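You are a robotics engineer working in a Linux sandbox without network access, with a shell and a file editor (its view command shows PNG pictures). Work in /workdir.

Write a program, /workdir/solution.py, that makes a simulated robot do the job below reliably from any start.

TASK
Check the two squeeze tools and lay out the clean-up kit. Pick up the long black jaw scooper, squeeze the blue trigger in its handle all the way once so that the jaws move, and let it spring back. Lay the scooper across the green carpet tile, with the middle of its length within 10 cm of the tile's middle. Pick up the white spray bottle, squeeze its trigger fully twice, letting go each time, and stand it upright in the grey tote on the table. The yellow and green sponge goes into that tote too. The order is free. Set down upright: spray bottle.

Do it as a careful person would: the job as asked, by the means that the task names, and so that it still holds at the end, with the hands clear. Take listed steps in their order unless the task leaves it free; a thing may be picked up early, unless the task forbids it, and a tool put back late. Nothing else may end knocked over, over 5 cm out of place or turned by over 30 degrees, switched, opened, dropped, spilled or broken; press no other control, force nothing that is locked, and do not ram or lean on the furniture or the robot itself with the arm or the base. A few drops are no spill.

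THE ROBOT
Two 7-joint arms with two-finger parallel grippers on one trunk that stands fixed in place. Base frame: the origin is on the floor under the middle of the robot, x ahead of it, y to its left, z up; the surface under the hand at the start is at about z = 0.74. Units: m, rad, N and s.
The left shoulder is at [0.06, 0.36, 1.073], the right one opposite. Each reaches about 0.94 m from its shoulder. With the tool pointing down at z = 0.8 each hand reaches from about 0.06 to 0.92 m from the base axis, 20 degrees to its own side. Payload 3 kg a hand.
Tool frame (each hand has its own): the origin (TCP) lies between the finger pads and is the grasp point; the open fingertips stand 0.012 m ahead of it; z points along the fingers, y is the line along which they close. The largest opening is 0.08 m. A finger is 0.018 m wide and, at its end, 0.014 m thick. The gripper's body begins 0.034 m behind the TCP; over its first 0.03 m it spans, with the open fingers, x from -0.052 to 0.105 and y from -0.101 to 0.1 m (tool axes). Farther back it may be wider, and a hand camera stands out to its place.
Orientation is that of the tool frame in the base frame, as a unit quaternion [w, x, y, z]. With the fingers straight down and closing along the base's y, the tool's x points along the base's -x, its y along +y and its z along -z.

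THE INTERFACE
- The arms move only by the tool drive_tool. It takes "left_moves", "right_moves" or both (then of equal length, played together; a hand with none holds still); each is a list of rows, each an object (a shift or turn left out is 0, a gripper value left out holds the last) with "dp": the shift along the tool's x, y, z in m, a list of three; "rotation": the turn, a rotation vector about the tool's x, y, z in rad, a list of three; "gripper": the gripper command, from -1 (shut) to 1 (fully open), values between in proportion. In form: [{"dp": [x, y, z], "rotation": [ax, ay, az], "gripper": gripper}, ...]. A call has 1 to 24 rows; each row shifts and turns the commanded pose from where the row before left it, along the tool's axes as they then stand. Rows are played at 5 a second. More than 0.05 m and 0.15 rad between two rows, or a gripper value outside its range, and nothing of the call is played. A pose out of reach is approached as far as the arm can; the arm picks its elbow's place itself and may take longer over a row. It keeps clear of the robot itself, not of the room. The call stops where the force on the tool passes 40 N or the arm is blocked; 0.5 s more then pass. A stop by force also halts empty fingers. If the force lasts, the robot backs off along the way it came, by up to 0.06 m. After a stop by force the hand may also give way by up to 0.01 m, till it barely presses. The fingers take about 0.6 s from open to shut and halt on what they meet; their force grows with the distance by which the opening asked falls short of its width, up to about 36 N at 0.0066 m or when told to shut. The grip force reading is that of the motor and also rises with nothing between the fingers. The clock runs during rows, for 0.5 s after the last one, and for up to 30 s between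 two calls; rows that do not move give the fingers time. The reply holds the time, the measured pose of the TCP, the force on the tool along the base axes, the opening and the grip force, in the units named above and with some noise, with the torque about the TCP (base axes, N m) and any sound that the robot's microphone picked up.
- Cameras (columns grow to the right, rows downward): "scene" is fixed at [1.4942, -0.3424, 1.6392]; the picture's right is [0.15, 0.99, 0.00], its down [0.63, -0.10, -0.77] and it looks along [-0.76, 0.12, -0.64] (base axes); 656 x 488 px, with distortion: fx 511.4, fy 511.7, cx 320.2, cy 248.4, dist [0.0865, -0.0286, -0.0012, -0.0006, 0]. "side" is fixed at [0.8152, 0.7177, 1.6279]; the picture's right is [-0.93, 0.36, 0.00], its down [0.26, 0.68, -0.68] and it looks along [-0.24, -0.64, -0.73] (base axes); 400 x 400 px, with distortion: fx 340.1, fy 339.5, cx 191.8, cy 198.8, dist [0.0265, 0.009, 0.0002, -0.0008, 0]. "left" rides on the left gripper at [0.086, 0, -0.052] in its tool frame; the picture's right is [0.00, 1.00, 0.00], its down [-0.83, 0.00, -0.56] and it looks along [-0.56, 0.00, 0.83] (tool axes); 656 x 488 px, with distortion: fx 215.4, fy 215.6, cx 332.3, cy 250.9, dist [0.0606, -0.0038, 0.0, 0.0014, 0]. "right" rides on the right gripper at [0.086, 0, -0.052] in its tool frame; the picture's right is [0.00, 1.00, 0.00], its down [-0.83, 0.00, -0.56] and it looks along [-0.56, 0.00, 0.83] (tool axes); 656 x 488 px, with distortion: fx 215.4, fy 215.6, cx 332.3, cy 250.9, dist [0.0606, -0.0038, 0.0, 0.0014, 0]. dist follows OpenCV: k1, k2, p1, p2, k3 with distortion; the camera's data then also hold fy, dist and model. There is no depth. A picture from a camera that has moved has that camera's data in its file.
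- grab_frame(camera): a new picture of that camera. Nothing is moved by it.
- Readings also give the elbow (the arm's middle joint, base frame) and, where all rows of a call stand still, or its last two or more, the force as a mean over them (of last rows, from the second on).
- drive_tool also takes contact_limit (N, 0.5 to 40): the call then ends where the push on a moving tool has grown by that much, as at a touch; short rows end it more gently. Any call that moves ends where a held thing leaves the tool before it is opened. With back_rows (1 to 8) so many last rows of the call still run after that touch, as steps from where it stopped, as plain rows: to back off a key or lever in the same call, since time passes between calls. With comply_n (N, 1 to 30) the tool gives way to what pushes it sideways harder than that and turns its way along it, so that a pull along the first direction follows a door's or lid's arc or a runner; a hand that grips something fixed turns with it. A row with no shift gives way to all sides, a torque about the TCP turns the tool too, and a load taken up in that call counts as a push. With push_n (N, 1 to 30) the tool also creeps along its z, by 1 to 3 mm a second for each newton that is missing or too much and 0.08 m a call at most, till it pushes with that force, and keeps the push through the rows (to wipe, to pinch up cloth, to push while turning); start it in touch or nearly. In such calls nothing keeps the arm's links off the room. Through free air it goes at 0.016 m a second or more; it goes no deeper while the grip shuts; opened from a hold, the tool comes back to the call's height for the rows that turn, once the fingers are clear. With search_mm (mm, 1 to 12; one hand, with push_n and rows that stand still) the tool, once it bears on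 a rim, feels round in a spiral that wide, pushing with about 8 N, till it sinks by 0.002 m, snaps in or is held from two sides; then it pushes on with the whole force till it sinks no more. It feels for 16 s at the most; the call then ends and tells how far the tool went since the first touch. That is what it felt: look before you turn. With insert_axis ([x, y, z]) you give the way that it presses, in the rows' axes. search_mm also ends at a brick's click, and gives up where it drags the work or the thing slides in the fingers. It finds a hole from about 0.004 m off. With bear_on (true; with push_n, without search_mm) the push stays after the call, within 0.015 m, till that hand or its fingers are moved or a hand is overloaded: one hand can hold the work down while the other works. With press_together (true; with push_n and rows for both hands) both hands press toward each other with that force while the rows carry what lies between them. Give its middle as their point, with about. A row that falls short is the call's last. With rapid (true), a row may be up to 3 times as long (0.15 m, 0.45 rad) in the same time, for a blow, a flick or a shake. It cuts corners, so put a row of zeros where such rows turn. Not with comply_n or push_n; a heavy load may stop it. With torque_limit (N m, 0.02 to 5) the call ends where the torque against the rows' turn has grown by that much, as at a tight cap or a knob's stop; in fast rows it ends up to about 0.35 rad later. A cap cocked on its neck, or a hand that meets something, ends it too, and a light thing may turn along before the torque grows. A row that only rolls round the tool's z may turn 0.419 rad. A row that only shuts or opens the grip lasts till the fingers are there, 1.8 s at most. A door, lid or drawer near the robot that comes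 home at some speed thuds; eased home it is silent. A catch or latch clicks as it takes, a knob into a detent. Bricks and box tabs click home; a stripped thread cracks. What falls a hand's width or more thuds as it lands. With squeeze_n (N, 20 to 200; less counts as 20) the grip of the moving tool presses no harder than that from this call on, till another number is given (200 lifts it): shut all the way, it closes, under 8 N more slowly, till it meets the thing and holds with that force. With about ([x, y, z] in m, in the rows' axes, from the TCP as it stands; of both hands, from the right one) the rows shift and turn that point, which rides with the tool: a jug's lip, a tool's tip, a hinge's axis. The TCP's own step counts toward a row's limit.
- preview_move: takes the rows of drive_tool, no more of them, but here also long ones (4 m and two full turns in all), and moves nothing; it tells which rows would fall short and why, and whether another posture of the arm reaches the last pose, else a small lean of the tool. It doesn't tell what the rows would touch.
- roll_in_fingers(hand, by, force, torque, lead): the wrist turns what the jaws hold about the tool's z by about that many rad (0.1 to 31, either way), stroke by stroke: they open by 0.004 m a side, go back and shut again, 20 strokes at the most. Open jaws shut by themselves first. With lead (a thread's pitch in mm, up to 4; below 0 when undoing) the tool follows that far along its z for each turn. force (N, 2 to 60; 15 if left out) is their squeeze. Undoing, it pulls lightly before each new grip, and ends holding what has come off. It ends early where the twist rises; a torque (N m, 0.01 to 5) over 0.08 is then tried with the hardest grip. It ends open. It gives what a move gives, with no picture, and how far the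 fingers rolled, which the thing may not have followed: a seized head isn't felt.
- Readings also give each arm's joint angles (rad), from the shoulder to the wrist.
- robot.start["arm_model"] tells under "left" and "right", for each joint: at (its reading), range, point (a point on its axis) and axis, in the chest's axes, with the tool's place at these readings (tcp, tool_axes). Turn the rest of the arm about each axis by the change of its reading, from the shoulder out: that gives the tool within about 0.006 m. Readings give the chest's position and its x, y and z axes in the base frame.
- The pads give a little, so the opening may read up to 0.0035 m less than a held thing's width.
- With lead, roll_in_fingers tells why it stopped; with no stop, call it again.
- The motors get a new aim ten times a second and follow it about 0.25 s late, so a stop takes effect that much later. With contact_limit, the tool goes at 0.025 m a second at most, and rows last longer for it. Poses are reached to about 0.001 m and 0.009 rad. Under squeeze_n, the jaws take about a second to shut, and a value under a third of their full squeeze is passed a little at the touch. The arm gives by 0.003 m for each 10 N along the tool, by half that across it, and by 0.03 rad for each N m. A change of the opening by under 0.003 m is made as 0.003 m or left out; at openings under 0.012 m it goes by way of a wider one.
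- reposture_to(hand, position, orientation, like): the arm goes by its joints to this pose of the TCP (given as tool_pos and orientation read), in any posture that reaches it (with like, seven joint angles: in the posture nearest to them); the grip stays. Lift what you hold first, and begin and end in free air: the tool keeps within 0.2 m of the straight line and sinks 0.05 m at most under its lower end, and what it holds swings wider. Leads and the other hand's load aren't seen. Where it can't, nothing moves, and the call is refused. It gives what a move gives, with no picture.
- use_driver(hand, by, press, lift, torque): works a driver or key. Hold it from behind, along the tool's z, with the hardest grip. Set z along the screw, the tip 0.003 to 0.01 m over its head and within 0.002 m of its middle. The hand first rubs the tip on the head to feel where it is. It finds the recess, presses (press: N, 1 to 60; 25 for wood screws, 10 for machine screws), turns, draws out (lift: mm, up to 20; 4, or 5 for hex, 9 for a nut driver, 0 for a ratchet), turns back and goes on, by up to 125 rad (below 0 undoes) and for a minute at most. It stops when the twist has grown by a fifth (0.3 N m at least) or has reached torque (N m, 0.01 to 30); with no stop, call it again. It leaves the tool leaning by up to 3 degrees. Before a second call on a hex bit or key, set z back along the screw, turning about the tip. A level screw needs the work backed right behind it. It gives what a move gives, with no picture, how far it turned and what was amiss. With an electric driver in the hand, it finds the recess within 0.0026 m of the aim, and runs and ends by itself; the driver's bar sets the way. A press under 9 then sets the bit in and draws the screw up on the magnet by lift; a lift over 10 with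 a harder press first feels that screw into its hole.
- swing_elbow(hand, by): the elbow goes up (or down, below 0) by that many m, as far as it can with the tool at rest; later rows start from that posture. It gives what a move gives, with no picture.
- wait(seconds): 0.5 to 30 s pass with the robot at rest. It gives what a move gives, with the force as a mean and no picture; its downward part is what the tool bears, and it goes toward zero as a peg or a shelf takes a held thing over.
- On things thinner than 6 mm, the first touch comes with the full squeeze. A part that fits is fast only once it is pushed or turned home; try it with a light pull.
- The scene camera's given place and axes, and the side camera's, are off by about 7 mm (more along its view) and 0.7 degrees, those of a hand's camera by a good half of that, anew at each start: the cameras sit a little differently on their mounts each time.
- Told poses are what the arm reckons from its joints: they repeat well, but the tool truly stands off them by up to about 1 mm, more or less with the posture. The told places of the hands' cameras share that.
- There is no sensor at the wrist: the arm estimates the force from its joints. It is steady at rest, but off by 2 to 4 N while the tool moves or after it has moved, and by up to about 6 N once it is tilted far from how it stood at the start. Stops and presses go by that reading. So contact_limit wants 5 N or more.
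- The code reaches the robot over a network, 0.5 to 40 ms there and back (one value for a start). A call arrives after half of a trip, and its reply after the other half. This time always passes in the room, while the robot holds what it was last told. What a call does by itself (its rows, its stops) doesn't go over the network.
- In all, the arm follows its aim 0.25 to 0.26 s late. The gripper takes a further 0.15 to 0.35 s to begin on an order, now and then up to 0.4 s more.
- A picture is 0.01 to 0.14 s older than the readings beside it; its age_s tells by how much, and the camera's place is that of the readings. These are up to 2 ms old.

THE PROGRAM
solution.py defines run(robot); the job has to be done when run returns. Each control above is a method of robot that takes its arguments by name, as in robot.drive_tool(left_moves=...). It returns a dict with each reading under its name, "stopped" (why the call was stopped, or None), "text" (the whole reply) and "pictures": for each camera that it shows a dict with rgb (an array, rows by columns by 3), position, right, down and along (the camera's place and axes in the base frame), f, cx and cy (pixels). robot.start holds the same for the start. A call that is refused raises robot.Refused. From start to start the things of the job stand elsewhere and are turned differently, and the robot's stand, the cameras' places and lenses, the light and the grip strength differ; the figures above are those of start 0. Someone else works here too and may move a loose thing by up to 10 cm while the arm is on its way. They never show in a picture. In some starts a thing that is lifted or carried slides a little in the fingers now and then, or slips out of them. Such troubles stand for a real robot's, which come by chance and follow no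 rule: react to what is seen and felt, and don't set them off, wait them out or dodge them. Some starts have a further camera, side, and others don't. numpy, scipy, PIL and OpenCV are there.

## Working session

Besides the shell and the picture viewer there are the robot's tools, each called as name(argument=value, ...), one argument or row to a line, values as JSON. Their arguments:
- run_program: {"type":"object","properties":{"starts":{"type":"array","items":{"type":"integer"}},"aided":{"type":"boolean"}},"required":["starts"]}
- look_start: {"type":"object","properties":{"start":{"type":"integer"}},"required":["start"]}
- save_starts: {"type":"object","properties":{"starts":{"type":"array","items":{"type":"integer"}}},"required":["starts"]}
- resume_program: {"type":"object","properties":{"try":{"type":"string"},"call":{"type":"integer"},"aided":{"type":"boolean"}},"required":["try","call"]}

Start 0 reads:
time_s: 0.0
left_tool_pos: [0.471, 0.1156, 1.2399]
left_orientation: [0.0, 0.0, 1.0, 0.0]
left_wrist_force: [0.0, 0.0, 0.0]
left_wrist_torque: [0.0, 0.0, 0.0]
left_gripper_width: 0.0801
left_gripper_force: 0.1
left_joint angles: [0.368, -0.257, 0.145, 1.915, 0.037, 1.482, 0.504]
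left_elbow: [0.0551, 0.349, 1.3992]
right_tool_pos: [0.6001, -0.2821, 1.1592]
right_orientation: [0.0, 0.0, 1.0, 0.0]
right_wrist_force: [0.0, 0.0, 0.0]
right_wrist_torque: [0.0, 0.0, 0.0]
right_gripper_width: 0.0801
right_gripper_force: 0.0
right_joint angles: [0.093, -0.052, 0.051, 1.902, 0.002, 1.29, 0.141]
right_elbow: [0.1251, -0.35, 1.3931]
chest position: [-0.0001, -0.0, 1.0731]
chest axes: [[1.0, -0.0002, 0.0], [0.0002, 1.0, 0.0], [0.0, 0.0, 1.0]]
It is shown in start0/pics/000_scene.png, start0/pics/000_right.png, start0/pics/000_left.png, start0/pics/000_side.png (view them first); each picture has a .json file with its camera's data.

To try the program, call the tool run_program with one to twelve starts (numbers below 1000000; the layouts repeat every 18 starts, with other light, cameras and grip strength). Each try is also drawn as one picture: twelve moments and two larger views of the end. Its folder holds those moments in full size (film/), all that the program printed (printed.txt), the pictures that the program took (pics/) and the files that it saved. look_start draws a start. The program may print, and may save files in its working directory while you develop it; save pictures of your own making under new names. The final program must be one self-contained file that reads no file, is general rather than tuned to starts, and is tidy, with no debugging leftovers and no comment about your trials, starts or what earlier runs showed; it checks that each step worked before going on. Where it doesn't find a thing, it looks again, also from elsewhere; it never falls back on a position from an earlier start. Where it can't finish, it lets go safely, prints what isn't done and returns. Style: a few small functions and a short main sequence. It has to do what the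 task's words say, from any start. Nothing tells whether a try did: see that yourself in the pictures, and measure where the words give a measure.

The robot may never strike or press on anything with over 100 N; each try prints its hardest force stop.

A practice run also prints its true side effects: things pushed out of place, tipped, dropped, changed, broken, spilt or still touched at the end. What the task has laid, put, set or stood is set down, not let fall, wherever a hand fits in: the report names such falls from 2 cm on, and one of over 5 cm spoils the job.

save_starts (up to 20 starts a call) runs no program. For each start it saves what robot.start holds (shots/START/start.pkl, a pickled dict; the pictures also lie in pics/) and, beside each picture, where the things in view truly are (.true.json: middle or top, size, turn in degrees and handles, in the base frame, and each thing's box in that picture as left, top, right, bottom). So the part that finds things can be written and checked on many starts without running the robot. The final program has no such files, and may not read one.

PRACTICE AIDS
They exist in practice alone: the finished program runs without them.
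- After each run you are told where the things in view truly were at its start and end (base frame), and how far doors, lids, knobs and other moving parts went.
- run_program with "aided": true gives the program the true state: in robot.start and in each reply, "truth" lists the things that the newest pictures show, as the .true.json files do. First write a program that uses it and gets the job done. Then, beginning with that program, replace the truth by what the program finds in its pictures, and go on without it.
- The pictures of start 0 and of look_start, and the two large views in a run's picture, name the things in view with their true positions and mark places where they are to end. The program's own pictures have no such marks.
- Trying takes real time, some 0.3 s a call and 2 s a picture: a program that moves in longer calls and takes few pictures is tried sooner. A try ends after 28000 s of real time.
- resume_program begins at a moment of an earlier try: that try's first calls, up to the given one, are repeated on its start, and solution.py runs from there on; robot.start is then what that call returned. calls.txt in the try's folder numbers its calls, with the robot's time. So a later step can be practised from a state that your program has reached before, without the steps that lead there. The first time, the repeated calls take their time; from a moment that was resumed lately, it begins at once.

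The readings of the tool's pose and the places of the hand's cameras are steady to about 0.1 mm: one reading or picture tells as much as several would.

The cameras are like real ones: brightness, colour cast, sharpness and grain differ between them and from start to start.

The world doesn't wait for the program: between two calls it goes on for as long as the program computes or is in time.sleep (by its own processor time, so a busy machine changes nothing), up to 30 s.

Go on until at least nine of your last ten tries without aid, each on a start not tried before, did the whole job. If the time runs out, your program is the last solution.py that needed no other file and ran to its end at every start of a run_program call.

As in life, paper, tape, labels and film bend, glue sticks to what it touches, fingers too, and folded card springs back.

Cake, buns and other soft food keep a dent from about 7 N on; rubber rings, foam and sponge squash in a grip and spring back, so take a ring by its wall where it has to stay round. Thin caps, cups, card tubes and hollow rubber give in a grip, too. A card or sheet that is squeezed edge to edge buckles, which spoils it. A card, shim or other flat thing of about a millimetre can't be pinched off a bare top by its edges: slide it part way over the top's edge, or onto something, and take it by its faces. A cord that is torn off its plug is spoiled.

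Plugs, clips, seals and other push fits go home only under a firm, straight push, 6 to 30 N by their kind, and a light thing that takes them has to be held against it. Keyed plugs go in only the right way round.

```bash
cd /workdir; ls -laR . | head -60; cat start0/pics/*.json; nproc; free -g; python3 -c "import numpy, scipy, cv2, PIL; print(numpy.__version__, scipy.__version__, cv2.__version__)"; pip list 2>/dev/null | head -50
```

```text
.:
total 16
drwxr-xr-x  4 agent agent 4096 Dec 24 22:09 .
drwxr-xr-x 22 root  root  4096 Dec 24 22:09 ..
drwxr-xr-x  2 agent agent 4096 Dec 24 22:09 pics
drwxr-xr-x  3 agent agent 4096 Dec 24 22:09 start0

./pics:
total 8
drwxr-xr-x 2 agent agent 4096 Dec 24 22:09 .
drwxr-xr-x 4 agent agent 4096 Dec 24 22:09 ..

./start0:
total 12
drwxr-xr-x 3 agent agent 4096 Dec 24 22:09 .
drwxr-xr-x 4 agent agent 4096 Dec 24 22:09 ..
drwxr-xr-x 2 agent agent 4096 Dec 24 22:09 pics

./start0/pics:
total 1592
drwxr-xr-x 2 agent agent   4096 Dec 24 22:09 .
drwxr-xr-x 3 agent agent   4096 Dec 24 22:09 ..
-rw-r--r-- 1 agent agent    269 Jan  1  1970 000_left.json
-rw-r--r-- 1 agent agent 470132 Jan  1  1970 000_left.png
-rw-r--r-- 1 agent agent    271 Jan  1  1970 000_right.json
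-rw-r--r-- 1 agent agent 462957 Jan  1  1970 000_right.png
-rw-r--r-- 1 agent agent    276 Jan  1  1970 000_scene.json
-rw-r--r-- 1 agent agent 460648 Jan  1  1970 000_scene.png
-rw-r--r-- 1 agent agent    275 Jan  1  1970 000_side.json
-rw-r--r-- 1 agent agent 204754 Jan  1  1970 000_side.png
{"position": [0.3844, 0.1153, 1.2924], "right": [-0.0, 1.0, -0.0003], "down": [0.8268, 0.0002, 0.5625], "along": [0.5625, -0.0003, -0.8268], "f": 215.4, "cx": 332.3, "cy": 250.9, "fy": 215.6, "dist": [0.0606, -0.0038, 0.0, 0.0014, 0], "model": "radial", "age_s": 0.036}{"position": [0.514, -0.2821, 1.2111], "right": [-0.001, 1.0, -0.0009], "down": [0.8262, 0.0013, 0.5633], "along": [0.5633, -0.0002, -0.8262], "f": 215.4, "cx": 332.3, "cy": 250.9, "fy": 215.6, "dist": [0.0606, -0.0038, 0.0, 0.0014, 0], "model": "radial", "age_s": 0.041}{"position": [1.4942, -0.3424, 1.6392], "right": [0.1525, 0.9883, 0.0], "down": [0.6282, -0.0969, -0.772], "along": [-0.763, 0.1177, -0.6356], "f": 511.4, "cx": 320.2, "cy": 248.4, "fy": 511.7, "dist": [0.0865, -0.0286, -0.0012, -0.0006, 0], "model": "radial", "age_s": 0.044}{"position": [0.8152, 0.7177, 1.6279], "right": [-0.9348, 0.3551, 0.0], "down": [0.2594, 0.6827, -0.6831], "along": [-0.2426, -0.6386, -0.7303], "f": 340.1, "cx": 191.8, "cy": 198.8, "fy": 339.5, "dist": [0.0265, 0.009, 0.0002, -0.0008, 0], "model": "radial", "age_s": 0.027}2
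               total        used        free      shared  buff/cache   available
Mem:               3           0           3           0           0           3
Swap:              0           0           0
2.3.5 1.16.1 4.12.0
```

View /workdir/start0/pics/000_scene.png

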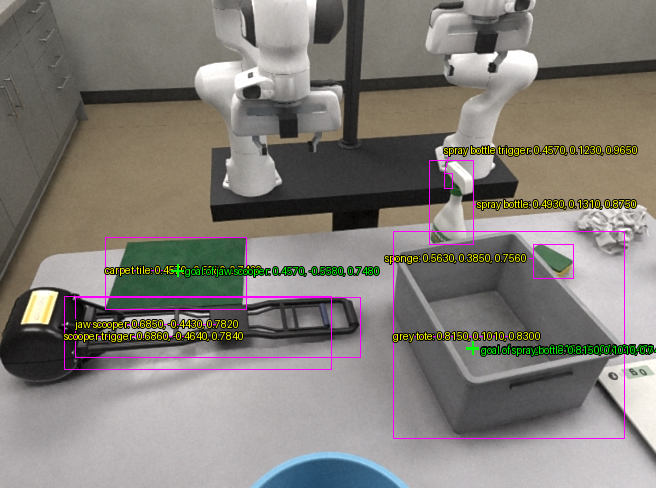

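View /workdir/start0/pics/000_right.png

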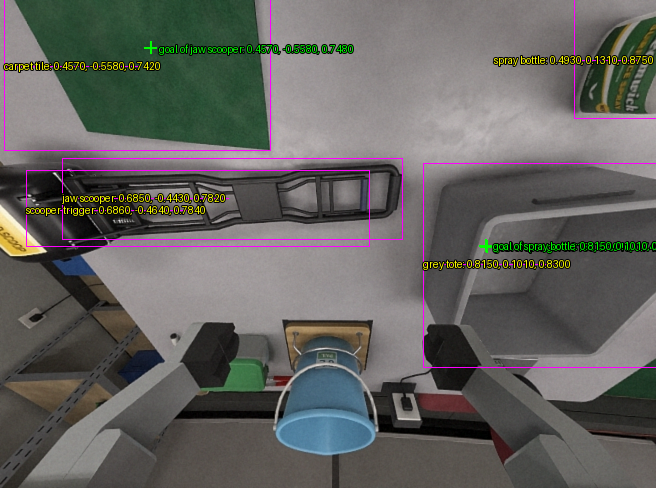

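View /workdir/start0/pics/000_left.png

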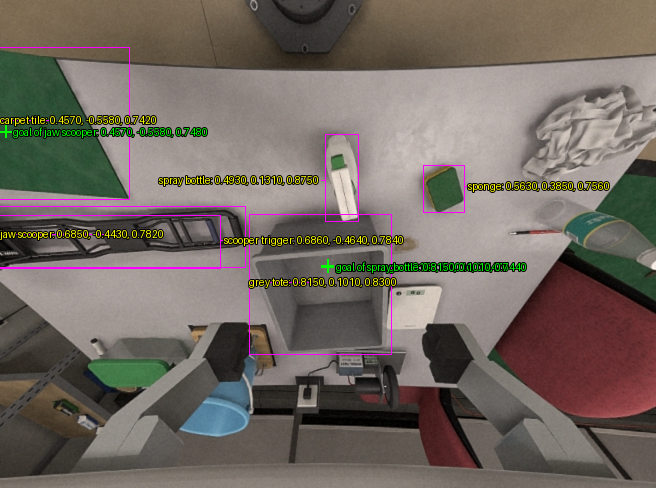

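View /workdir/start0/pics/000_side.png

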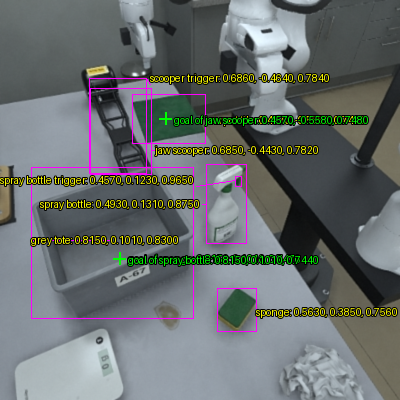

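save_starts(
  starts=[0,1,2,3,4,5,6,7,8,9,10,11,12,13,14,15,16,17],
)

```text
shots/0: start.pkl, pics/000_scene.true.json, pics/000_right.true.json, pics/000_left.true.json, pics/000_side.true.json
shots/1: start.pkl, pics/000_scene.true.json, pics/000_right.true.json, pics/000_left.true.json, pics/000_side.true.json
shots/2: start.pkl, pics/000_scene.true.json, pics/000_right.true.json, pics/000_left.true.json, pics/000_side.true.json
shots/3: start.pkl, pics/000_scene.true.json, pics/000_right.true.json, pics/000_left.true.json, pics/000_side.true.json
shots/4: start.pkl, pics/000_scene.true.json, pics/000_right.true.json, pics/000_left.true.json, pics/000_side.true.json
shots/5: start.pkl, pics/000_scene.true.json, pics/000_right.true.json, pics/000_left.true.json, pics/000_side.true.json
shots/6: start.pkl, pics/000_scene.true.json, pics/000_right.true.json, pics/000_left.true.json, pics/000_side.true.json
shots/7: start.pkl, pics/000_scene.true.json, pics/000_right.true.json, pics/000_left.true.json, pics/000_side.true.json
shots/8: start.pkl, pics/000_scene.true.json, pics/000_right.true.json, pics/000_left.true.json, pics/000_side.true.json
shots/9: start.pkl, pics/000_scene.true.json, pics/000_right.true.json, pics/000_left.true.json, pics/000_side.true.json
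shots/10: start.pkl, pics/000_scene.true.json, pics/000_right.true.json, pics/000_left.true.json, pics/000_side.true.json
shots/11: start.pkl, pics/000_scene.true.json, pics/000_right.true.json, pics/000_left.true.json, pics/000_side.true.json
shots/12: start.pkl, pics/000_scene.true.json, pics/000_right.true.json, pics/000_left.true.json, pics/000_side.true.json
shots/13: start.pkl, pics/000_scene.true.json, pics/000_right.true.json, pics/000_left.true.json, pics/000_side.true.json
shots/14: start.pkl, pics/000_scene.true.json, pics/000_right.true.json, pics/000_left.true.json, pics/000_side.true.json
shots/15: start.pkl, pics/000_scene.true.json, pics/000_right.true.json, pics/000_left.true.json, pics/000_side.true.json
shots/16: start.pkl, pics/000_scene.true.json, pics/000_right.true.json, pics/000_left.true.json, pics/000_side.true.json
shots/17: start.pkl, pics/000_scene.true.json, pics/000_right.true.json, pics/000_left.true.json, pics/000_side.true.json
```

```bash
cd /workdir; ls -R shots/0; cat shots/0/pics/000_scene.true.json; python3 -c "
import pickle
d=pickle.load(open('shots/0/start.pkl','rb'))
for k,v in d.items():
    if k=='pictures':
        for c,p in v.items(): print(c,{a:(b.shape if a=='rgb' else b) for a,b in p.items()})
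    else: print(k,v)
"
```

```text
shots/0:
pics
start.pkl

shots/0/pics:
000_left.json
000_left.png
000_left.true.json
000_right.json
000_right.png
000_right.true.json
000_scene.json
000_scene.png
000_scene.true.json
000_side.json
000_side.png
000_side.true.json
{"time_s": 0.0, "things": [{"name": "sponge", "centre": [0.563, 0.385, 0.756], "corners": [[0.617, 0.382, 0.743], [0.586, 0.434, 0.743], [0.509, 0.387, 0.757], [0.54, 0.336, 0.743]], "top_z": 0.772, "box": [533, 244, 573, 278]}, {"name": "grey tote", "centre": [0.815, 0.101, 0.83], "size": [0.36, 0.3, 0.18], "yaw": -174.0, "tilt": 0, "foot_top_z": [0.74, 0.92], "box": [393, 231, 624, 438]}, {"name": "jaw scooper", "centre": [0.685, -0.443, 0.782], "size": [0.12, 0.032, 0.604], "yaw": 2.0, "tilt": 96, "foot_top_z": [0.735, 0.828], "handles": [[0.675, -0.155, 0.752]], "box": [75, 297, 360, 357]}, {"name": "scooper trigger", "centre": [0.686, -0.464, 0.784], "handles": [[0.678, -0.218, 0.759]], "moves": "slides", "axis": [-0.03, 0.99, -0.1], "now": -0.0, "shut_open": [0.0, 0.034], "box": [64, 296, 331, 369]}, {"name": "carpet tile", "centre": [0.457, -0.558, 0.742], "size": [0.32, 0.26, 0.005], "yaw": -94.0, "tilt": 0, "foot_top_z": [0.74, 0.745], "box": [105, 237, 246, 309]}, {"name": "spray bottle", "centre": [0.493, 0.131, 0.875], "size": [0.111, 0.058, 0.27], "yaw": 14.0, "tilt": 0, "foot_top_z": [0.74, 1.01], "box": [429, 160, 473, 244]}, {"name": "spray bottle trigger", "centre": [0.457, 0.123, 0.965], "handles": [[0.45, 0.121, 0.96]], "moves": "turns", "axis": [0.24, -0.97, 0.0], "pivot": [0.461, 0.123, 0.988], "now": -0.0, "shut_open": [0.0, 20.0], "box": [444, 173, 452, 188]}, {"name": "rack box", "top": [0.815, 0.101, 0.744], "size": [0.325, 0.265], "yaw": -174.0}]}stopped None
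text time_s: 0.0
left_tool_pos: [0.471, 0.1156, 1.2399]
left_orientation: [0.0, 0.0, 1.0, 0.0]
left_wrist_force: [0.0, 0.0, 0.0]
left_wrist_torque: [0.0, 0.0, 0.0]
left_gripper_width: 0.0801
left_gripper_force: 0.1
left_joint angles: [0.368, -0.257, 0.145, 1.915, 0.037, 1.482, 0.504]
left_elbow: [0.0551, 0.349, 1.3992]
right_tool_pos: [0.6001, -0.2821, 1.1592]
right_orientation: [0.0, 0.0, 1.0, 0.0]
right_wrist_force: [0.0, 0.0, 0.0]
right_wrist_torque: [0.0, 0.0, 0.0]
right_gripper_width: 0.0801
right_gripper_force: 0.0
right_joint angles: [0.093, -0.052, 0.051, 1.902, 0.002, 1.29, 0.141]
right_elbow: [0.1251, -0.35, 1.3931]
chest position: [-0.0001, -0.0, 1.0731]
chest axes: [[1.0, -0.0002, 0.0], [0.0002, 1.0, 0.0], [0.0, 0.0, 1.0]]
time_s 0.0
left_tool_pos [0.471, 0.1156, 1.2399]
left_orientation [0.0, 0.0, 1.0, 0.0]
left_wrist_force [0.0, 0.0, 0.0]
left_wrist_torque [0.0, 0.0, 0.0]
left_gripper_width 0.0801
left_gripper_force 0.1
left_joint angles [0.368, -0.257, 0.145, 1.915, 0.037, 1.482, 0.504]
left_elbow [0.0551, 0.349, 1.3992]
right_tool_pos [0.6001, -0.2821, 1.1592]
right_orientation [0.0, 0.0, 1.0, 0.0]
right_wrist_force [0.0, 0.0, 0.0]
right_wrist_torque [0.0, 0.0, 0.0]
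right_gripper_width 0.0801
right_gripper_force 0.0
right_joint angles [0.093, -0.052, 0.051, 1.902, 0.002, 1.29, 0.141]
right_elbow [0.1251, -0.35, 1.3931]
chest position [-0.0001, -0.0, 1.0731]
chest axes [[1.0, -0.0002, 0.0], [0.0002, 1.0, 0.0], [0.0, 0.0, 1.0]]
scene {'position': array([ 1.4942, -0.3424,  1.6392]), 'right': array([0.1525, 0.9883, 0.    ]), 'down': array([ 0.6282, -0.0969, -0.772 ]), 'along': array([-0.763 ,  0.1177, -0.6356]), 'f': 511.4, 'cx': 320.2, 'cy': 248.4, 'fy': 511.7, 'dist': array([ 0.0865, -0.0286, -0.0012, -0.0006,  0.    ]), 'model': 'radial', 'age_s': 0.044, 'rgb': (488, 656, 3)}
right {'position': array([ 0.514 , -0.2821,  1.2111]), 'right': array([-1.e-03,  1.e+00, -9.e-04]), 'down': array([0.8262, 0.0013, 0.5633]), 'along': array([ 5.633e-01, -2.000e-04, -8.262e-01]), 'f': 215.4, 'cx': 332.3, 'cy': 250.9, 'fy': 215.6, 'dist': array([ 0.0606, -0.0038,  0.    ,  0.0014,  0.    ]), 'model': 'radial', 'age_s': 0.041, 'rgb': (488, 656, 3)}
left {'position': array([0.3844, 0.1153, 1.2924]), 'right': array([-0.e+00,  1.e+00, -3.e-04]), 'down': array([8.268e-01, 2.000e-04, 5.625e-01]), 'along': array([ 5.625e-01, -3.000e-04, -8.268e-01]), 'f': 215.4, 'cx': 332.3, 'cy': 250.9, 'fy': 215.6, 'dist': array([ 0.0606, -0.0038,  0.    ,  0.0014,  0.    ]), 'model': 'radial', 'age_s': 0.036, 'rgb': (488, 656, 3)}
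side {'position': array([0.8152, 0.7177, 1.6279]), 'right': array([-0.9348,  0.3551,  0.    ]), 'down': array([ 0.2594,  0.6827, -0.6831]), 'along': array([-0.2426, -0.6386, -0.7303]), 'f': 340.1, 'cx': 191.8, 'cy': 198.8, 'fy': 339.5, 'dist': array([ 0.0265,  0.009 ,  0.0002, -0.0008,  0.    ]), 'model': 'radial', 'age_s': 0.027, 'rgb': (400, 400, 3)}
arm_model {'left': {'at': [0.36826, -0.25709, 0.14469, 1.91515, 0.03665, 1.48126, 0.50475], 'range': [[-2.86234, 2.86234], [-1.72788, 1.72788], [-2.86234, 2.86234], [0.10472, 3.03687], [-2.86234, 2.86234], [-0.57596, 3.12414], [-3.64774, 2.07694]], 'point': [[0.06, 0.36, 0.0], [0.06, 0.36, 0.0], [-0.0149, 0.3889, 0.3056], [0.0544, 0.3494, 0.3264], [0.3942, 0.1581, 0.374], [0.3942, 0.1581, 0.374], [0.4711, 0.1156, 0.267]], 'axis': [[0.0, 0.0, -1.0], [0.3599, 0.933, 0.0], [0.2372, -0.0915, -0.9672], [0.4863, 0.873, 0.0367], [-0.8717, 0.4818, 0.0898], [0.4838, 0.8752, 0.0001], [0.0003, -0.0003, 1.0]], 'slides': [False, False, False, False, False, False, False], 'tcp': [0.4711, 0.1156, 0.167], 'tool_axes': [[-1.0, 0.0002, 0.0003], [0.0002, 1.0, 0.0003], [-0.0003, 0.0003, -1.0]]}, 'right': {'at': [0.09198, -0.05236, 0.05027, 1.90293, 0.00244, 1.29015, 0.14085], 'range': [[-2.86234, 2.86234], [-1.72788, 1.72788], [-2.86234, 2.86234], [0.10472, 3.03687], [-2.86234, 2.86234], [-0.57596, 3.12414], [-3.64774, 2.07694]], 'point': [[0.06, -0.36, 0.0], [0.06, -0.36, 0.0], [0.0435, -0.3615, 0.3156], [0.1251, -0.3498, 0.3199], [0.513, -0.2943, 0.2931], [0.513, -0.2943, 0.2931], [0.6002, -0.2819, 0.1862]], 'axis': [[0.0, 0.0, 1.0], [-0.0919, 0.9958, 0.0], [-0.0521, -0.0048, 0.9986], [-0.1418, 0.9899, -0.0026], [0.9515, 0.1355, -0.2762], [-0.1411, 0.99, -0.0003], [0.0008, -0.0002, -1.0]], 'slides': [False, False, False, False, False, False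, False], 'tcp': [0.6003, -0.282, 0.0862], 'tool_axes': [[-1.0, -0.0007, -0.0008], [-0.0007, 1.0, -0.0002], [0.0008, -0.0002, -1.0]]}}
```

```bash
cd /workdir; mkdir -p dev out; cat > dev/summ.py <<'E'
import json,pickle,glob,sys
import numpy as np
from PIL import Image
for s in map(int,sys.argv[1:]):
    th={}
    for f in glob.glob(f'shots/{s}/pics/*.true.json'):
        for t in json.load(open(f))['things']: th[t['name']]=t
    d=pickle.load(open(f'shots/{s}/start.pkl','rb'))
    print('==',s,list(d['pictures']),d['left_tool_pos'],d['right_tool_pos'],d['chest position'],d['pictures']['scene']['position'],d['pictures']['scene']['f'], d['pictures']['scene']['rgb'].shape)
    for n,t in th.items():
        if n=='rack box': continue
        print('  ',n,{k:v for k,v in t.items() if k not in('name','box','corners','moves','now')})
E
python3 dev/summ.py $(seq 0 17)
python3 - <<'E'
import pickle
from PIL import Image
for g in range(3):
    W=Image.new('RGB',(656*3,488*2))
    for i in range(6):
        d=pickle.load(open(f'/workdir/shots/{g*6+i}/start.pkl','rb'))
        W.paste(Image.fromarray(d['pictures']['scene']['rgb']),(656*(i%3),488*(i//3)))
    W.save(f'/workdir/out/scenes{g}.png')
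E
```

```text
== 0 ['scene', 'right', 'left', 'side'] [0.471, 0.1156, 1.2399] [0.6001, -0.2821, 1.1592] [-0.0001, -0.0, 1.0731] [ 1.4942 -0.3424  1.6392] 511.4 (488, 656, 3)
   sponge {'centre': [0.563, 0.385, 0.756], 'top_z': 0.772}
   grey tote {'centre': [0.815, 0.101, 0.83], 'size': [0.36, 0.3, 0.18], 'yaw': -174.0, 'tilt': 0, 'foot_top_z': [0.74, 0.92]}
   jaw scooper {'centre': [0.685, -0.443, 0.782], 'size': [0.12, 0.032, 0.604], 'yaw': 2.0, 'tilt': 96, 'foot_top_z': [0.735, 0.828], 'handles': [[0.675, -0.155, 0.752]]}
   scooper trigger {'centre': [0.686, -0.464, 0.784], 'handles': [[0.678, -0.218, 0.759]], 'axis': [-0.03, 0.99, -0.1], 'shut_open': [0.0, 0.034]}
   carpet tile {'centre': [0.457, -0.558, 0.742], 'size': [0.32, 0.26, 0.005], 'yaw': -94.0, 'tilt': 0, 'foot_top_z': [0.74, 0.745]}
   spray bottle {'centre': [0.493, 0.131, 0.875], 'size': [0.111, 0.058, 0.27], 'yaw': 14.0, 'tilt': 0, 'foot_top_z': [0.74, 1.01]}
   spray bottle trigger {'centre': [0.457, 0.123, 0.965], 'handles': [[0.45, 0.121, 0.96]], 'axis': [0.24, -0.97, 0.0], 'pivot': [0.461, 0.123, 0.988], 'shut_open': [0.0, 20.0]}
== 1 ['scene', 'right', 'left', 'side'] [0.6117, 0.1214, 1.1569] [0.5798, -0.3346, 1.1507] [0.0002, -0.0001, 1.0729] [1.0513 0.4736 1.5377] 560.1 (488, 656, 3)
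   sponge {'centre': [0.329, 0.117, 0.756], 'top_z': 0.772}
   grey tote {'centre': [0.749, 0.112, 0.83], 'size': [0.36, 0.3, 0.18], 'yaw': 168.0, 'tilt': 0, 'foot_top_z': [0.74, 0.92]}
   jaw scooper {'centre': [0.585, -0.393, 0.782], 'size': [0.12, 0.032, 0.604], 'yaw': 2.0, 'tilt': 96, 'foot_top_z': [0.735, 0.828], 'handles': [[0.575, -0.105, 0.752]]}
   scooper trigger {'centre': [0.586, -0.414, 0.784], 'handles': [[0.578, -0.168, 0.759]], 'axis': [-0.03, 0.99, -0.1], 'shut_open': [0.0, 0.034]}
   carpet tile {'centre': [0.42, -0.4, 0.742], 'size': [0.32, 0.26, 0.005], 'yaw': -90.0, 'tilt': 0, 'foot_top_z': [0.74, 0.745]}
   spray bottle {'centre': [0.464, -0.033, 0.875], 'size': [0.111, 0.058, 0.27], 'yaw': -97.0, 'tilt': 0, 'foot_top_z': [0.74, 1.01]}
   spray bottle trigger {'centre': [0.469, 0.004, 0.965], 'handles': [[0.469, 0.011, 0.96]], 'axis': [-0.99, 0.12, 0.0], 'pivot': [0.468, 0.0, 0.988], 'shut_open': [0.0, 20.0]}
== 2 ['scene', 'right', 'left', 'side'] [0.5032, 0.1033, 1.212] [0.4792, -0.2988, 1.1904] [-0.0001, 0.0001, 1.0732] [1.2779 0.2079 1.6826] 478.6 (488, 656, 3)
   sponge {'centre': [0.395, 0.281, 0.756], 'top_z': 0.772}
   grey tote {'centre': [0.848, 0.115, 0.83], 'size': [0.36, 0.3, 0.18], 'yaw': -172.0, 'tilt': 0, 'foot_top_z': [0.74, 0.92]}
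   jaw scooper {'centre': [0.585, -0.393, 0.782], 'size': [0.12, 0.032, 0.604], 'yaw': 2.0, 'tilt': 96, 'foot_top_z': [0.735, 0.828], 'handles': [[0.575, -0.105, 0.752]]}
   scooper trigger {'centre': [0.586, -0.414, 0.784], 'handles': [[0.578, -0.168, 0.759]], 'axis': [-0.03, 0.99, -0.1], 'shut_open': [0.0, 0.034]}
   carpet tile {'centre': [0.42, -0.4, 0.742], 'size': [0.32, 0.26, 0.005], 'yaw': -90.0, 'tilt': 0, 'foot_top_z': [0.74, 0.745]}
   spray bottle {'centre': [0.272, -0.021, 0.875], 'size': [0.111, 0.058, 0.27], 'yaw': -78.0, 'tilt': 0, 'foot_top_z': [0.74, 1.01]}
   spray bottle trigger {'centre': [0.265, 0.015, 0.965], 'handles': [[0.263, 0.022, 0.96]], 'axis': [-0.98, -0.21, 0.0], 'pivot': [0.266, 0.011, 0.988], 'shut_open': [0.0, 20.0]}
== 3 ['scene', 'right', 'left', 'side'] [0.4964, 0.1542, 1.2036] [0.4612, -0.2971, 1.1545] [-0.0001, 0.0001, 1.0729] [ 1.0541 -0.988   1.5261] 443.2 (488, 656, 3)
   sponge {'centre': [0.417, 0.336, 0.756], 'top_z': 0.772}
   grey tote {'centre': [0.848, 0.159, 0.83], 'size': [0.36, 0.3, 0.18], 'yaw': 170.0, 'tilt': 0, 'foot_top_z': [0.74, 0.92]}
   jaw scooper {'centre': [0.635, -0.393, 0.782], 'size': [0.12, 0.032, 0.604], 'yaw': 2.0, 'tilt': 96, 'foot_top_z': [0.735, 0.828], 'handles': [[0.625, -0.105, 0.752]]}
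   scooper trigger {'centre': [0.636, -0.414, 0.784], 'handles': [[0.628, -0.168, 0.759]], 'axis': [-0.03, 0.99, -0.1], 'shut_open': [0.0, 0.034]}
   carpet tile {'centre': [0.47, -0.4, 0.742], 'size': [0.32, 0.26, 0.005], 'yaw': -90.0, 'tilt': 0, 'foot_top_z': [0.74, 0.745]}
   spray bottle {'centre': [0.336, 0.032, 0.875], 'size': [0.111, 0.058, 0.27], 'yaw': 25.0, 'tilt': 0, 'foot_top_z': [0.74, 1.01]}
   spray bottle trigger {'centre': [0.302, 0.017, 0.965], 'handles': [[0.296, 0.014, 0.96]], 'axis': [0.42, -0.91, 0.0], 'pivot': [0.306, 0.018, 0.988], 'shut_open': [0.0, 20.0]}
== 4 ['scene', 'right', 'left', 'side'] [0.6375, 0.0596, 1.221] [0.4105, -0.358, 1.1431] [0.0003, -0.0001, 1.073] [ 1.0565 -0.6201  1.8688] 444.4 (488, 656, 3)
   sponge {'centre': [0.401, 0.174, 0.756], 'top_z': 0.772}
   grey tote {'centre': [0.75, 0.047, 0.83], 'size': [0.36, 0.3, 0.18], 'yaw': 174.0, 'tilt': 0, 'foot_top_z': [0.74, 0.92]}
   jaw scooper {'centre': [0.635, -0.443, 0.782], 'size': [0.12, 0.032, 0.604], 'yaw': 2.0, 'tilt': 96, 'foot_top_z': [0.735, 0.828], 'handles': [[0.625, -0.155, 0.752]]}
   scooper trigger {'centre': [0.636, -0.464, 0.784], 'handles': [[0.628, -0.218, 0.759]], 'axis': [-0.03, 0.99, -0.1], 'shut_open': [0.0, 0.034]}
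   carpet tile {'centre': [0.47, -0.45, 0.742], 'size': [0.32, 0.26, 0.005], 'yaw': -90.0, 'tilt': 0, 'foot_top_z': [0.74, 0.745]}
   spray bottle {'centre': [0.456, -0.051, 0.875], 'size': [0.111, 0.058, 0.27], 'yaw': 140.0, 'tilt': 0, 'foot_top_z': [0.74, 1.01]}
   spray bottle trigger {'centre': [0.484, -0.074, 0.965], 'handles': [[0.489, -0.079, 0.96]], 'axis': [0.65, 0.76, 0.0], 'pivot': [0.481, -0.072, 0.988], 'shut_open': [0.0, 20.0]}
== 5 ['scene', 'right', 'left', 'side'] [0.5685, 0.2536, 1.2075] [0.6245, -0.2782, 1.1804] [-0.0001, -0.0001, 1.073] [ 1.3785 -0.037   1.5665] 457.0 (488, 656, 3)
   sponge {'centre': [0.359, 0.425, 0.756], 'top_z': 0.772}
   grey tote {'centre': [0.608, 0.123, 0.83], 'size': [0.36, 0.3, 0.18], 'yaw': -2.0, 'tilt': 0, 'foot_top_z': [0.74, 0.92]}
   jaw scooper {'centre': [0.635, -0.393, 0.782], 'size': [0.12, 0.032, 0.604], 'yaw': 2.0, 'tilt': 96, 'foot_top_z': [0.735, 0.828], 'handles': [[0.625, -0.105, 0.752]]}
   scooper trigger {'centre': [0.636, -0.414, 0.784], 'handles': [[0.628, -0.168, 0.759]], 'axis': [-0.03, 0.99, -0.1], 'shut_open': [0.0, 0.034]}
   carpet tile {'centre': [0.47, -0.4, 0.742], 'size': [0.32, 0.26, 0.005], 'yaw': -90.0, 'tilt': 0, 'foot_top_z': [0.74, 0.745]}
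   spray bottle {'centre': [0.322, 0.145, 0.875], 'size': [0.111, 0.058, 0.27], 'yaw': 106.0, 'tilt': 0, 'foot_top_z': [0.74, 1.01]}
   spray bottle trigger {'centre': [0.332, 0.109, 0.965], 'handles': [[0.334, 0.103, 0.96]], 'axis': [0.96, 0.27, 0.0], 'pivot': [0.331, 0.113, 0.988], 'shut_open': [0.0, 20.0]}
== 6 ['scene', 'right', 'left', 'side'] [0.5517, 0.1486, 1.1787] [0.526, -0.251, 1.1417] [0.0001, -0.0, 1.0731] [0.2799 0.6673 1.575 ] 492.8 (488, 656, 3)
   sponge {'centre': [0.42, 0.297, 0.756], 'top_z': 0.772}
   grey tote {'centre': [0.741, 0.186, 0.83], 'size': [0.36, 0.3, 0.18], 'yaw': 2.0, 'tilt': 0, 'foot_top_z': [0.74, 0.92]}
   jaw scooper {'centre': [0.685, -0.343, 0.782], 'size': [0.12, 0.032, 0.604], 'yaw': 2.0, 'tilt': 96, 'foot_top_z': [0.735, 0.828], 'handles': [[0.675, -0.055, 0.752]]}
   scooper trigger {'centre': [0.686, -0.364, 0.784], 'handles': [[0.678, -0.118, 0.759]], 'axis': [-0.03, 0.99, -0.1], 'shut_open': [0.0, 0.034]}
   carpet tile {'centre': [0.52, -0.35, 0.742], 'size': [0.32, 0.26, 0.005], 'yaw': -90.0, 'tilt': 0, 'foot_top_z': [0.74, 0.745]}
   spray bottle {'centre': [0.48, 0.087, 0.875], 'size': [0.111, 0.058, 0.27], 'yaw': -31.0, 'tilt': 0, 'foot_top_z': [0.74, 1.01]}
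   spray bottle trigger {'centre': [0.448, 0.106, 0.965], 'handles': [[0.443, 0.11, 0.96]], 'axis': [-0.52, -0.86, 0.0], 'pivot': [0.452, 0.104, 0.988], 'shut_open': [0.0, 20.0]}
== 7 ['scene', 'right', 'left', 'side'] [0.613, 0.1792, 1.1388] [0.4322, -0.2767, 1.1823] [0.0001, -0.0, 1.0732] [ 1.1992 -0.0846  1.798 ] 445.9 (488, 656, 3)
   sponge {'centre': [0.33, 0.143, 0.756], 'top_z': 0.772}
   grey tote {'centre': [0.83, 0.178, 0.83], 'size': [0.36, 0.3, 0.18], 'yaw': -3.0, 'tilt': 0, 'foot_top_z': [0.74, 0.92]}
   jaw scooper {'centre': [0.585, -0.393, 0.782], 'size': [0.12, 0.032, 0.604], 'yaw': 2.0, 'tilt': 96, 'foot_top_z': [0.735, 0.828], 'handles': [[0.575, -0.105, 0.752]]}
   scooper trigger {'centre': [0.586, -0.414, 0.784], 'handles': [[0.578, -0.168, 0.759]], 'axis': [-0.03, 0.99, -0.1], 'shut_open': [0.0, 0.034]}
   carpet tile {'centre': [0.42, -0.4, 0.742], 'size': [0.32, 0.26, 0.005], 'yaw': -90.0, 'tilt': 0, 'foot_top_z': [0.74, 0.745]}
   spray bottle {'centre': [0.373, -0.006, 0.875], 'size': [0.111, 0.058, 0.27], 'yaw': 72.0, 'tilt': 0, 'foot_top_z': [0.74, 1.01]}
   spray bottle trigger {'centre': [0.362, -0.041, 0.965], 'handles': [[0.36, -0.048, 0.96]], 'axis': [0.95, -0.31, 0.0], 'pivot': [0.363, -0.037, 0.988], 'shut_open': [0.0, 20.0]}
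== 8 ['scene', 'right', 'left', 'side'] [0.6393, 0.2317, 1.2259] [0.6381, -0.284, 1.2026] [0.0002, 0.0001, 1.0731] [ 1.1313 -0.3438  1.8204] 499.8 (488, 656, 3)
   sponge {'centre': [0.474, 0.357, 0.756], 'top_z': 0.772}
   grey tote {'centre': [0.735, 0.189, 0.83], 'size': [0.36, 0.3, 0.18], 'yaw': 80.0, 'tilt': 0, 'foot_top_z': [0.74, 0.92]}
   jaw scooper {'centre': [0.685, -0.343, 0.782], 'size': [0.12, 0.032, 0.604], 'yaw': 2.0, 'tilt': 96, 'foot_top_z': [0.735, 0.828], 'handles': [[0.675, -0.055, 0.752]]}
   scooper trigger {'centre': [0.686, -0.364, 0.784], 'handles': [[0.678, -0.118, 0.759]], 'axis': [-0.03, 0.99, -0.1], 'shut_open': [0.0, 0.034]}
   carpet tile {'centre': [0.454, -0.341, 0.742], 'size': [0.32, 0.26, 0.005], 'yaw': 85.0, 'tilt': 0, 'foot_top_z': [0.74, 0.745]}
   spray bottle {'centre': [0.444, 0.173, 0.875], 'size': [0.111, 0.058, 0.27], 'yaw': -81.0, 'tilt': 0, 'foot_top_z': [0.74, 1.01]}
   spray bottle trigger {'centre': [0.438, 0.21, 0.965], 'handles': [[0.437, 0.216, 0.96]], 'axis': [-0.99, -0.15, 0.0], 'pivot': [0.439, 0.205, 0.988], 'shut_open': [0.0, 20.0]}
== 9 ['scene', 'right', 'left', 'side'] [0.5499, 0.0683, 1.222] [0.4722, -0.3376, 1.2374] [0.0, 0.0, 1.0729] [1.3301 0.1118 1.7336] 509.3 (488, 656, 3)
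   sponge {'centre': [0.424, 0.308, 0.756], 'top_z': 0.772}
   grey tote {'centre': [0.717, 0.088, 0.83], 'size': [0.36, 0.3, 0.18], 'yaw': 21.0, 'tilt': 0, 'foot_top_z': [0.74, 0.92]}
   jaw scooper {'centre': [0.635, -0.443, 0.782], 'size': [0.12, 0.032, 0.604], 'yaw': 2.0, 'tilt': 96, 'foot_top_z': [0.735, 0.828], 'handles': [[0.625, -0.155, 0.752]]}
   scooper trigger {'centre': [0.636, -0.464, 0.784], 'handles': [[0.628, -0.218, 0.759]], 'axis': [-0.03, 0.99, -0.1], 'shut_open': [0.0, 0.034]}
   carpet tile {'centre': [0.47, -0.45, 0.742], 'size': [0.32, 0.26, 0.005], 'yaw': -90.0, 'tilt': 0, 'foot_top_z': [0.74, 0.745]}
   spray bottle {'centre': [0.404, -0.149, 0.875], 'size': [0.111, 0.058, 0.27], 'yaw': -43.0, 'tilt': 0, 'foot_top_z': [0.74, 1.01]}
   spray bottle trigger {'centre': [0.377, -0.124, 0.965], 'handles': [[0.372, -0.12, 0.96]], 'axis': [-0.68, -0.73, 0.0], 'pivot': [0.38, -0.127, 0.988], 'shut_open': [0.0, 20.0]}
== 10 ['scene', 'right', 'left', 'side'] [0.4897, 0.1961, 1.2056] [0.5809, -0.2427, 1.1406] [-0.0001, -0.0, 1.0729] [ 0.7341 -1.4002  1.6691] 653.1 (488, 656, 3)
   sponge {'centre': [0.462, 0.34, 0.756], 'top_z': 0.772}
   grey tote {'centre': [0.755, 0.123, 0.83], 'size': [0.36, 0.3, 0.18], 'yaw': -18.0, 'tilt': 0, 'foot_top_z': [0.74, 0.92]}
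   jaw scooper {'centre': [0.635, -0.393, 0.782], 'size': [0.12, 0.032, 0.604], 'yaw': 2.0, 'tilt': 96, 'foot_top_z': [0.735, 0.828], 'handles': [[0.625, -0.105, 0.752]]}
   scooper trigger {'centre': [0.636, -0.414, 0.784], 'handles': [[0.628, -0.168, 0.759]], 'axis': [-0.03, 0.99, -0.1], 'shut_open': [0.0, 0.034]}
   carpet tile {'centre': [0.47, -0.4, 0.742], 'size': [0.32, 0.26, 0.005], 'yaw': -90.0, 'tilt': 0, 'foot_top_z': [0.74, 0.745]}
   spray bottle {'centre': [0.443, 0.111, 0.875], 'size': [0.111, 0.058, 0.27], 'yaw': 21.0, 'tilt': 0, 'foot_top_z': [0.74, 1.01]}
   spray bottle trigger {'centre': [0.409, 0.098, 0.965], 'handles': [[0.402, 0.095, 0.96]], 'axis': [0.36, -0.93, 0.0], 'pivot': [0.412, 0.099, 0.988], 'shut_open': [0.0, 20.0]}
== 11 ['scene', 'right', 'left', 'side'] [0.5477, 0.127, 1.1988] [0.5635, -0.3853, 1.2126] [0.0, 0.0001, 1.0731] [ 1.504  -0.4191  2.0032] 653.1 (488, 656, 3)
   sponge {'centre': [0.5, 0.236, 0.756], 'top_z': 0.772}
   grey tote {'centre': [0.818, 0.139, 0.83], 'size': [0.36, 0.3, 0.18], 'yaw': 178.0, 'tilt': 0, 'foot_top_z': [0.74, 0.92]}
   jaw scooper {'centre': [0.685, -0.443, 0.782], 'size': [0.12, 0.032, 0.604], 'yaw': 2.0, 'tilt': 96, 'foot_top_z': [0.735, 0.828], 'handles': [[0.675, -0.155, 0.752]]}
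   scooper trigger {'centre': [0.686, -0.464, 0.784], 'handles': [[0.678, -0.218, 0.759]], 'axis': [-0.03, 0.99, -0.1], 'shut_open': [0.0, 0.034]}
   carpet tile {'centre': [0.441, -0.32, 0.742], 'size': [0.32, 0.26, 0.005], 'yaw': -87.0, 'tilt': 0, 'foot_top_z': [0.74, 0.745]}
   spray bottle {'centre': [0.382, -0.018, 0.875], 'size': [0.111, 0.058, 0.27], 'yaw': 46.0, 'tilt': 0, 'foot_top_z': [0.74, 1.01]}
   spray bottle trigger {'centre': [0.357, -0.044, 0.965], 'handles': [[0.352, -0.049, 0.96]], 'axis': [0.72, -0.7, 0.0], 'pivot': [0.36, -0.041, 0.988], 'shut_open': [0.0, 20.0]}
== 12 ['scene', 'right', 'left', 'side'] [0.5331, 0.1855, 1.2045] [0.4893, -0.299, 1.2252] [-0.0001, 0.0002, 1.0731] [1.4025 0.5185 2.0022] 614.6 (488, 656, 3)
   sponge {'centre': [0.512, 0.462, 0.756], 'top_z': 0.772}
   grey tote {'centre': [0.703, 0.151, 0.83], 'size': [0.36, 0.3, 0.18], 'yaw': 176.0, 'tilt': 0, 'foot_top_z': [0.74, 0.92]}
   jaw scooper {'centre': [0.685, -0.393, 0.782], 'size': [0.12, 0.032, 0.604], 'yaw': 2.0, 'tilt': 96, 'foot_top_z': [0.735, 0.828], 'handles': [[0.675, -0.105, 0.752]]}
   scooper trigger {'centre': [0.686, -0.414, 0.784], 'handles': [[0.678, -0.168, 0.759]], 'axis': [-0.03, 0.99, -0.1], 'shut_open': [0.0, 0.034]}
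   carpet tile {'centre': [0.52, -0.4, 0.742], 'size': [0.32, 0.26, 0.005], 'yaw': -90.0, 'tilt': 0, 'foot_top_z': [0.74, 0.745]}
   spray bottle {'centre': [0.46, -0.107, 0.875], 'size': [0.111, 0.058, 0.27], 'yaw': 125.0, 'tilt': 0, 'foot_top_z': [0.74, 1.01]}
   spray bottle trigger {'centre': [0.481, -0.137, 0.965], 'handles': [[0.485, -0.143, 0.96]], 'axis': [0.82, 0.57, 0.0], 'pivot': [0.479, -0.134, 0.988], 'shut_open': [0.0, 20.0]}
== 13 ['scene', 'right', 'left', 'side'] [0.5837, 0.1545, 1.1602] [0.5714, -0.3865, 1.1642] [-0.0001, -0.0, 1.0731] [ 0.0107 -0.9607  1.4997] 521.7 (488, 656, 3)
   sponge {'centre': [0.521, 0.371, 0.756], 'top_z': 0.772}
   grey tote {'centre': [0.666, 0.126, 0.83], 'size': [0.36, 0.3, 0.18], 'yaw': -176.0, 'tilt': 0, 'foot_top_z': [0.74, 0.92]}
   jaw scooper {'centre': [0.585, -0.393, 0.782], 'size': [0.12, 0.032, 0.604], 'yaw': 2.0, 'tilt': 96, 'foot_top_z': [0.735, 0.828], 'handles': [[0.575, -0.105, 0.752]]}
   scooper trigger {'centre': [0.586, -0.414, 0.784], 'handles': [[0.578, -0.168, 0.759]], 'axis': [-0.03, 0.99, -0.1], 'shut_open': [0.0, 0.034]}
   carpet tile {'centre': [0.42, -0.4, 0.742], 'size': [0.32, 0.26, 0.005], 'yaw': -90.0, 'tilt': 0, 'foot_top_z': [0.74, 0.745]}
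   spray bottle {'centre': [0.298, 0.093, 0.875], 'size': [0.111, 0.058, 0.27], 'yaw': 129.0, 'tilt': 0, 'foot_top_z': [0.74, 1.01]}
   spray bottle trigger {'centre': [0.32, 0.064, 0.965], 'handles': [[0.325, 0.059, 0.96]], 'axis': [0.78, 0.63, 0.0], 'pivot': [0.318, 0.068, 0.988], 'shut_open': [0.0, 20.0]}
== 14 ['scene', 'right', 'left', 'side'] [0.632, 0.2333, 1.1503] [0.5804, -0.1939, 1.1759] [0.0001, -0.0, 1.073] [1.589  0.5348 1.8573] 653.1 (488, 656, 3)
   sponge {'centre': [0.478, 0.429, 0.756], 'top_z': 0.772}
   grey tote {'centre': [0.82, 0.118, 0.83], 'size': [0.36, 0.3, 0.18], 'yaw': 168.0, 'tilt': 0, 'foot_top_z': [0.74, 0.92]}
   jaw scooper {'centre': [0.635, -0.393, 0.782], 'size': [0.12, 0.032, 0.604], 'yaw': 2.0, 'tilt': 96, 'foot_top_z': [0.735, 0.828], 'handles': [[0.625, -0.105, 0.752]]}
   scooper trigger {'centre': [0.636, -0.414, 0.784], 'handles': [[0.628, -0.168, 0.759]], 'axis': [-0.03, 0.99, -0.1], 'shut_open': [0.0, 0.034]}
   carpet tile {'centre': [0.47, -0.4, 0.742], 'size': [0.32, 0.26, 0.005], 'yaw': -90.0, 'tilt': 0, 'foot_top_z': [0.74, 0.745]}
   spray bottle {'centre': [0.443, 0.231, 0.875], 'size': [0.111, 0.058, 0.27], 'yaw': -43.0, 'tilt': 0, 'foot_top_z': [0.74, 1.01]}
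   spray bottle trigger {'centre': [0.416, 0.256, 0.965], 'handles': [[0.411, 0.26, 0.96]], 'axis': [-0.68, -0.73, 0.0], 'pivot': [0.419, 0.253, 0.988], 'shut_open': [0.0, 20.0]}
== 15 ['scene', 'right', 'left', 'side'] [0.4793, 0.1879, 1.2301] [0.5828, -0.271, 1.1502] [-0.0001, -0.0001, 1.073] [0.0342 0.6117 1.4874] 479.3 (488, 656, 3)
   sponge {'centre': [0.444, 0.324, 0.756], 'top_z': 0.772}
   grey tote {'centre': [0.73, 0.17, 0.83], 'size': [0.36, 0.3, 0.18], 'yaw': -90.0, 'tilt': 0, 'foot_top_z': [0.74, 0.92]}
   jaw scooper {'centre': [0.635, -0.393, 0.782], 'size': [0.12, 0.032, 0.604], 'yaw': 2.0, 'tilt': 96, 'foot_top_z': [0.735, 0.828], 'handles': [[0.625, -0.105, 0.752]]}
   scooper trigger {'centre': [0.636, -0.414, 0.784], 'handles': [[0.628, -0.168, 0.759]], 'axis': [-0.03, 0.99, -0.1], 'shut_open': [0.0, 0.034]}
   carpet tile {'centre': [0.47, -0.4, 0.742], 'size': [0.32, 0.26, 0.005], 'yaw': -90.0, 'tilt': 0, 'foot_top_z': [0.74, 0.745]}
   spray bottle {'centre': [0.508, 0.182, 0.875], 'size': [0.111, 0.058, 0.27], 'yaw': 81.0, 'tilt': 0, 'foot_top_z': [0.74, 1.01]}
   spray bottle trigger {'centre': [0.502, 0.145, 0.965], 'handles': [[0.5, 0.139, 0.96]], 'axis': [0.99, -0.16, 0.0], 'pivot': [0.502, 0.149, 0.988], 'shut_open': [0.0, 20.0]}
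== 16 ['scene', 'right', 'left', 'side'] [0.5934, 0.139, 1.2036] [0.4813, -0.3536, 1.1484] [-0.0001, -0.0002, 1.0729] [ 1.0778 -0.8493  2.0715] 643.5 (488, 656, 3)
   sponge {'centre': [0.445, 0.03, 0.756], 'top_z': 0.772}
   grey tote {'centre': [0.743, 0.104, 0.83], 'size': [0.36, 0.3, 0.18], 'yaw': 176.0, 'tilt': 0, 'foot_top_z': [0.74, 0.92]}
   jaw scooper {'centre': [0.635, -0.393, 0.782], 'size': [0.12, 0.032, 0.604], 'yaw': 2.0, 'tilt': 96, 'foot_top_z': [0.735, 0.828], 'handles': [[0.625, -0.105, 0.752]]}
   scooper trigger {'centre': [0.636, -0.414, 0.784], 'handles': [[0.628, -0.168, 0.759]], 'axis': [-0.03, 0.99, -0.1], 'shut_open': [0.0, 0.034]}
   carpet tile {'centre': [0.389, -0.467, 0.742], 'size': [0.32, 0.26, 0.005], 'yaw': -89.0, 'tilt': 0, 'foot_top_z': [0.74, 0.745]}
   spray bottle {'centre': [0.402, 0.145, 0.875], 'size': [0.111, 0.058, 0.27], 'yaw': 16.0, 'tilt': 0, 'foot_top_z': [0.74, 1.01]}
   spray bottle trigger {'centre': [0.366, 0.135, 0.965], 'handles': [[0.36, 0.133, 0.96]], 'axis': [0.27, -0.96, 0.0], 'pivot': [0.37, 0.136, 0.988], 'shut_open': [0.0, 20.0]}
== 17 ['scene', 'right', 'left', 'side'] [0.4826, 0.0506, 1.1976] [0.3948, -0.3288, 1.1732] [-0.0, 0.0, 1.0729] [ 1.1264 -0.589   1.762 ] 434.8 (488, 656, 3)
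   sponge {'centre': [0.417, 0.229, 0.756], 'top_z': 0.772}
   grey tote {'centre': [0.703, 0.135, 0.83], 'size': [0.36, 0.3, 0.18], 'yaw': 90.0, 'tilt': 0, 'foot_top_z': [0.74, 0.92]}
   jaw scooper {'centre': [0.685, -0.443, 0.782], 'size': [0.12, 0.032, 0.604], 'yaw': 2.0, 'tilt': 96, 'foot_top_z': [0.735, 0.828], 'handles': [[0.675, -0.155, 0.752]]}
   scooper trigger {'centre': [0.686, -0.464, 0.784], 'handles': [[0.678, -0.218, 0.759]], 'axis': [-0.03, 0.99, -0.1], 'shut_open': [0.0, 0.034]}
   carpet tile {'centre': [0.52, -0.45, 0.742], 'size': [0.32, 0.26, 0.005], 'yaw': -90.0, 'tilt': 0, 'foot_top_z': [0.74, 0.745]}
   spray bottle {'centre': [0.417, -0.006, 0.875], 'size': [0.111, 0.058, 0.27], 'yaw': 113.0, 'tilt': 0, 'foot_top_z': [0.74, 1.01]}
   spray bottle trigger {'centre': [0.431, -0.04, 0.965], 'handles': [[0.434, -0.046, 0.96]], 'axis': [0.92, 0.39, 0.0], 'pivot': [0.43, -0.036, 0.988], 'shut_open': [0.0, 20.0]}
```

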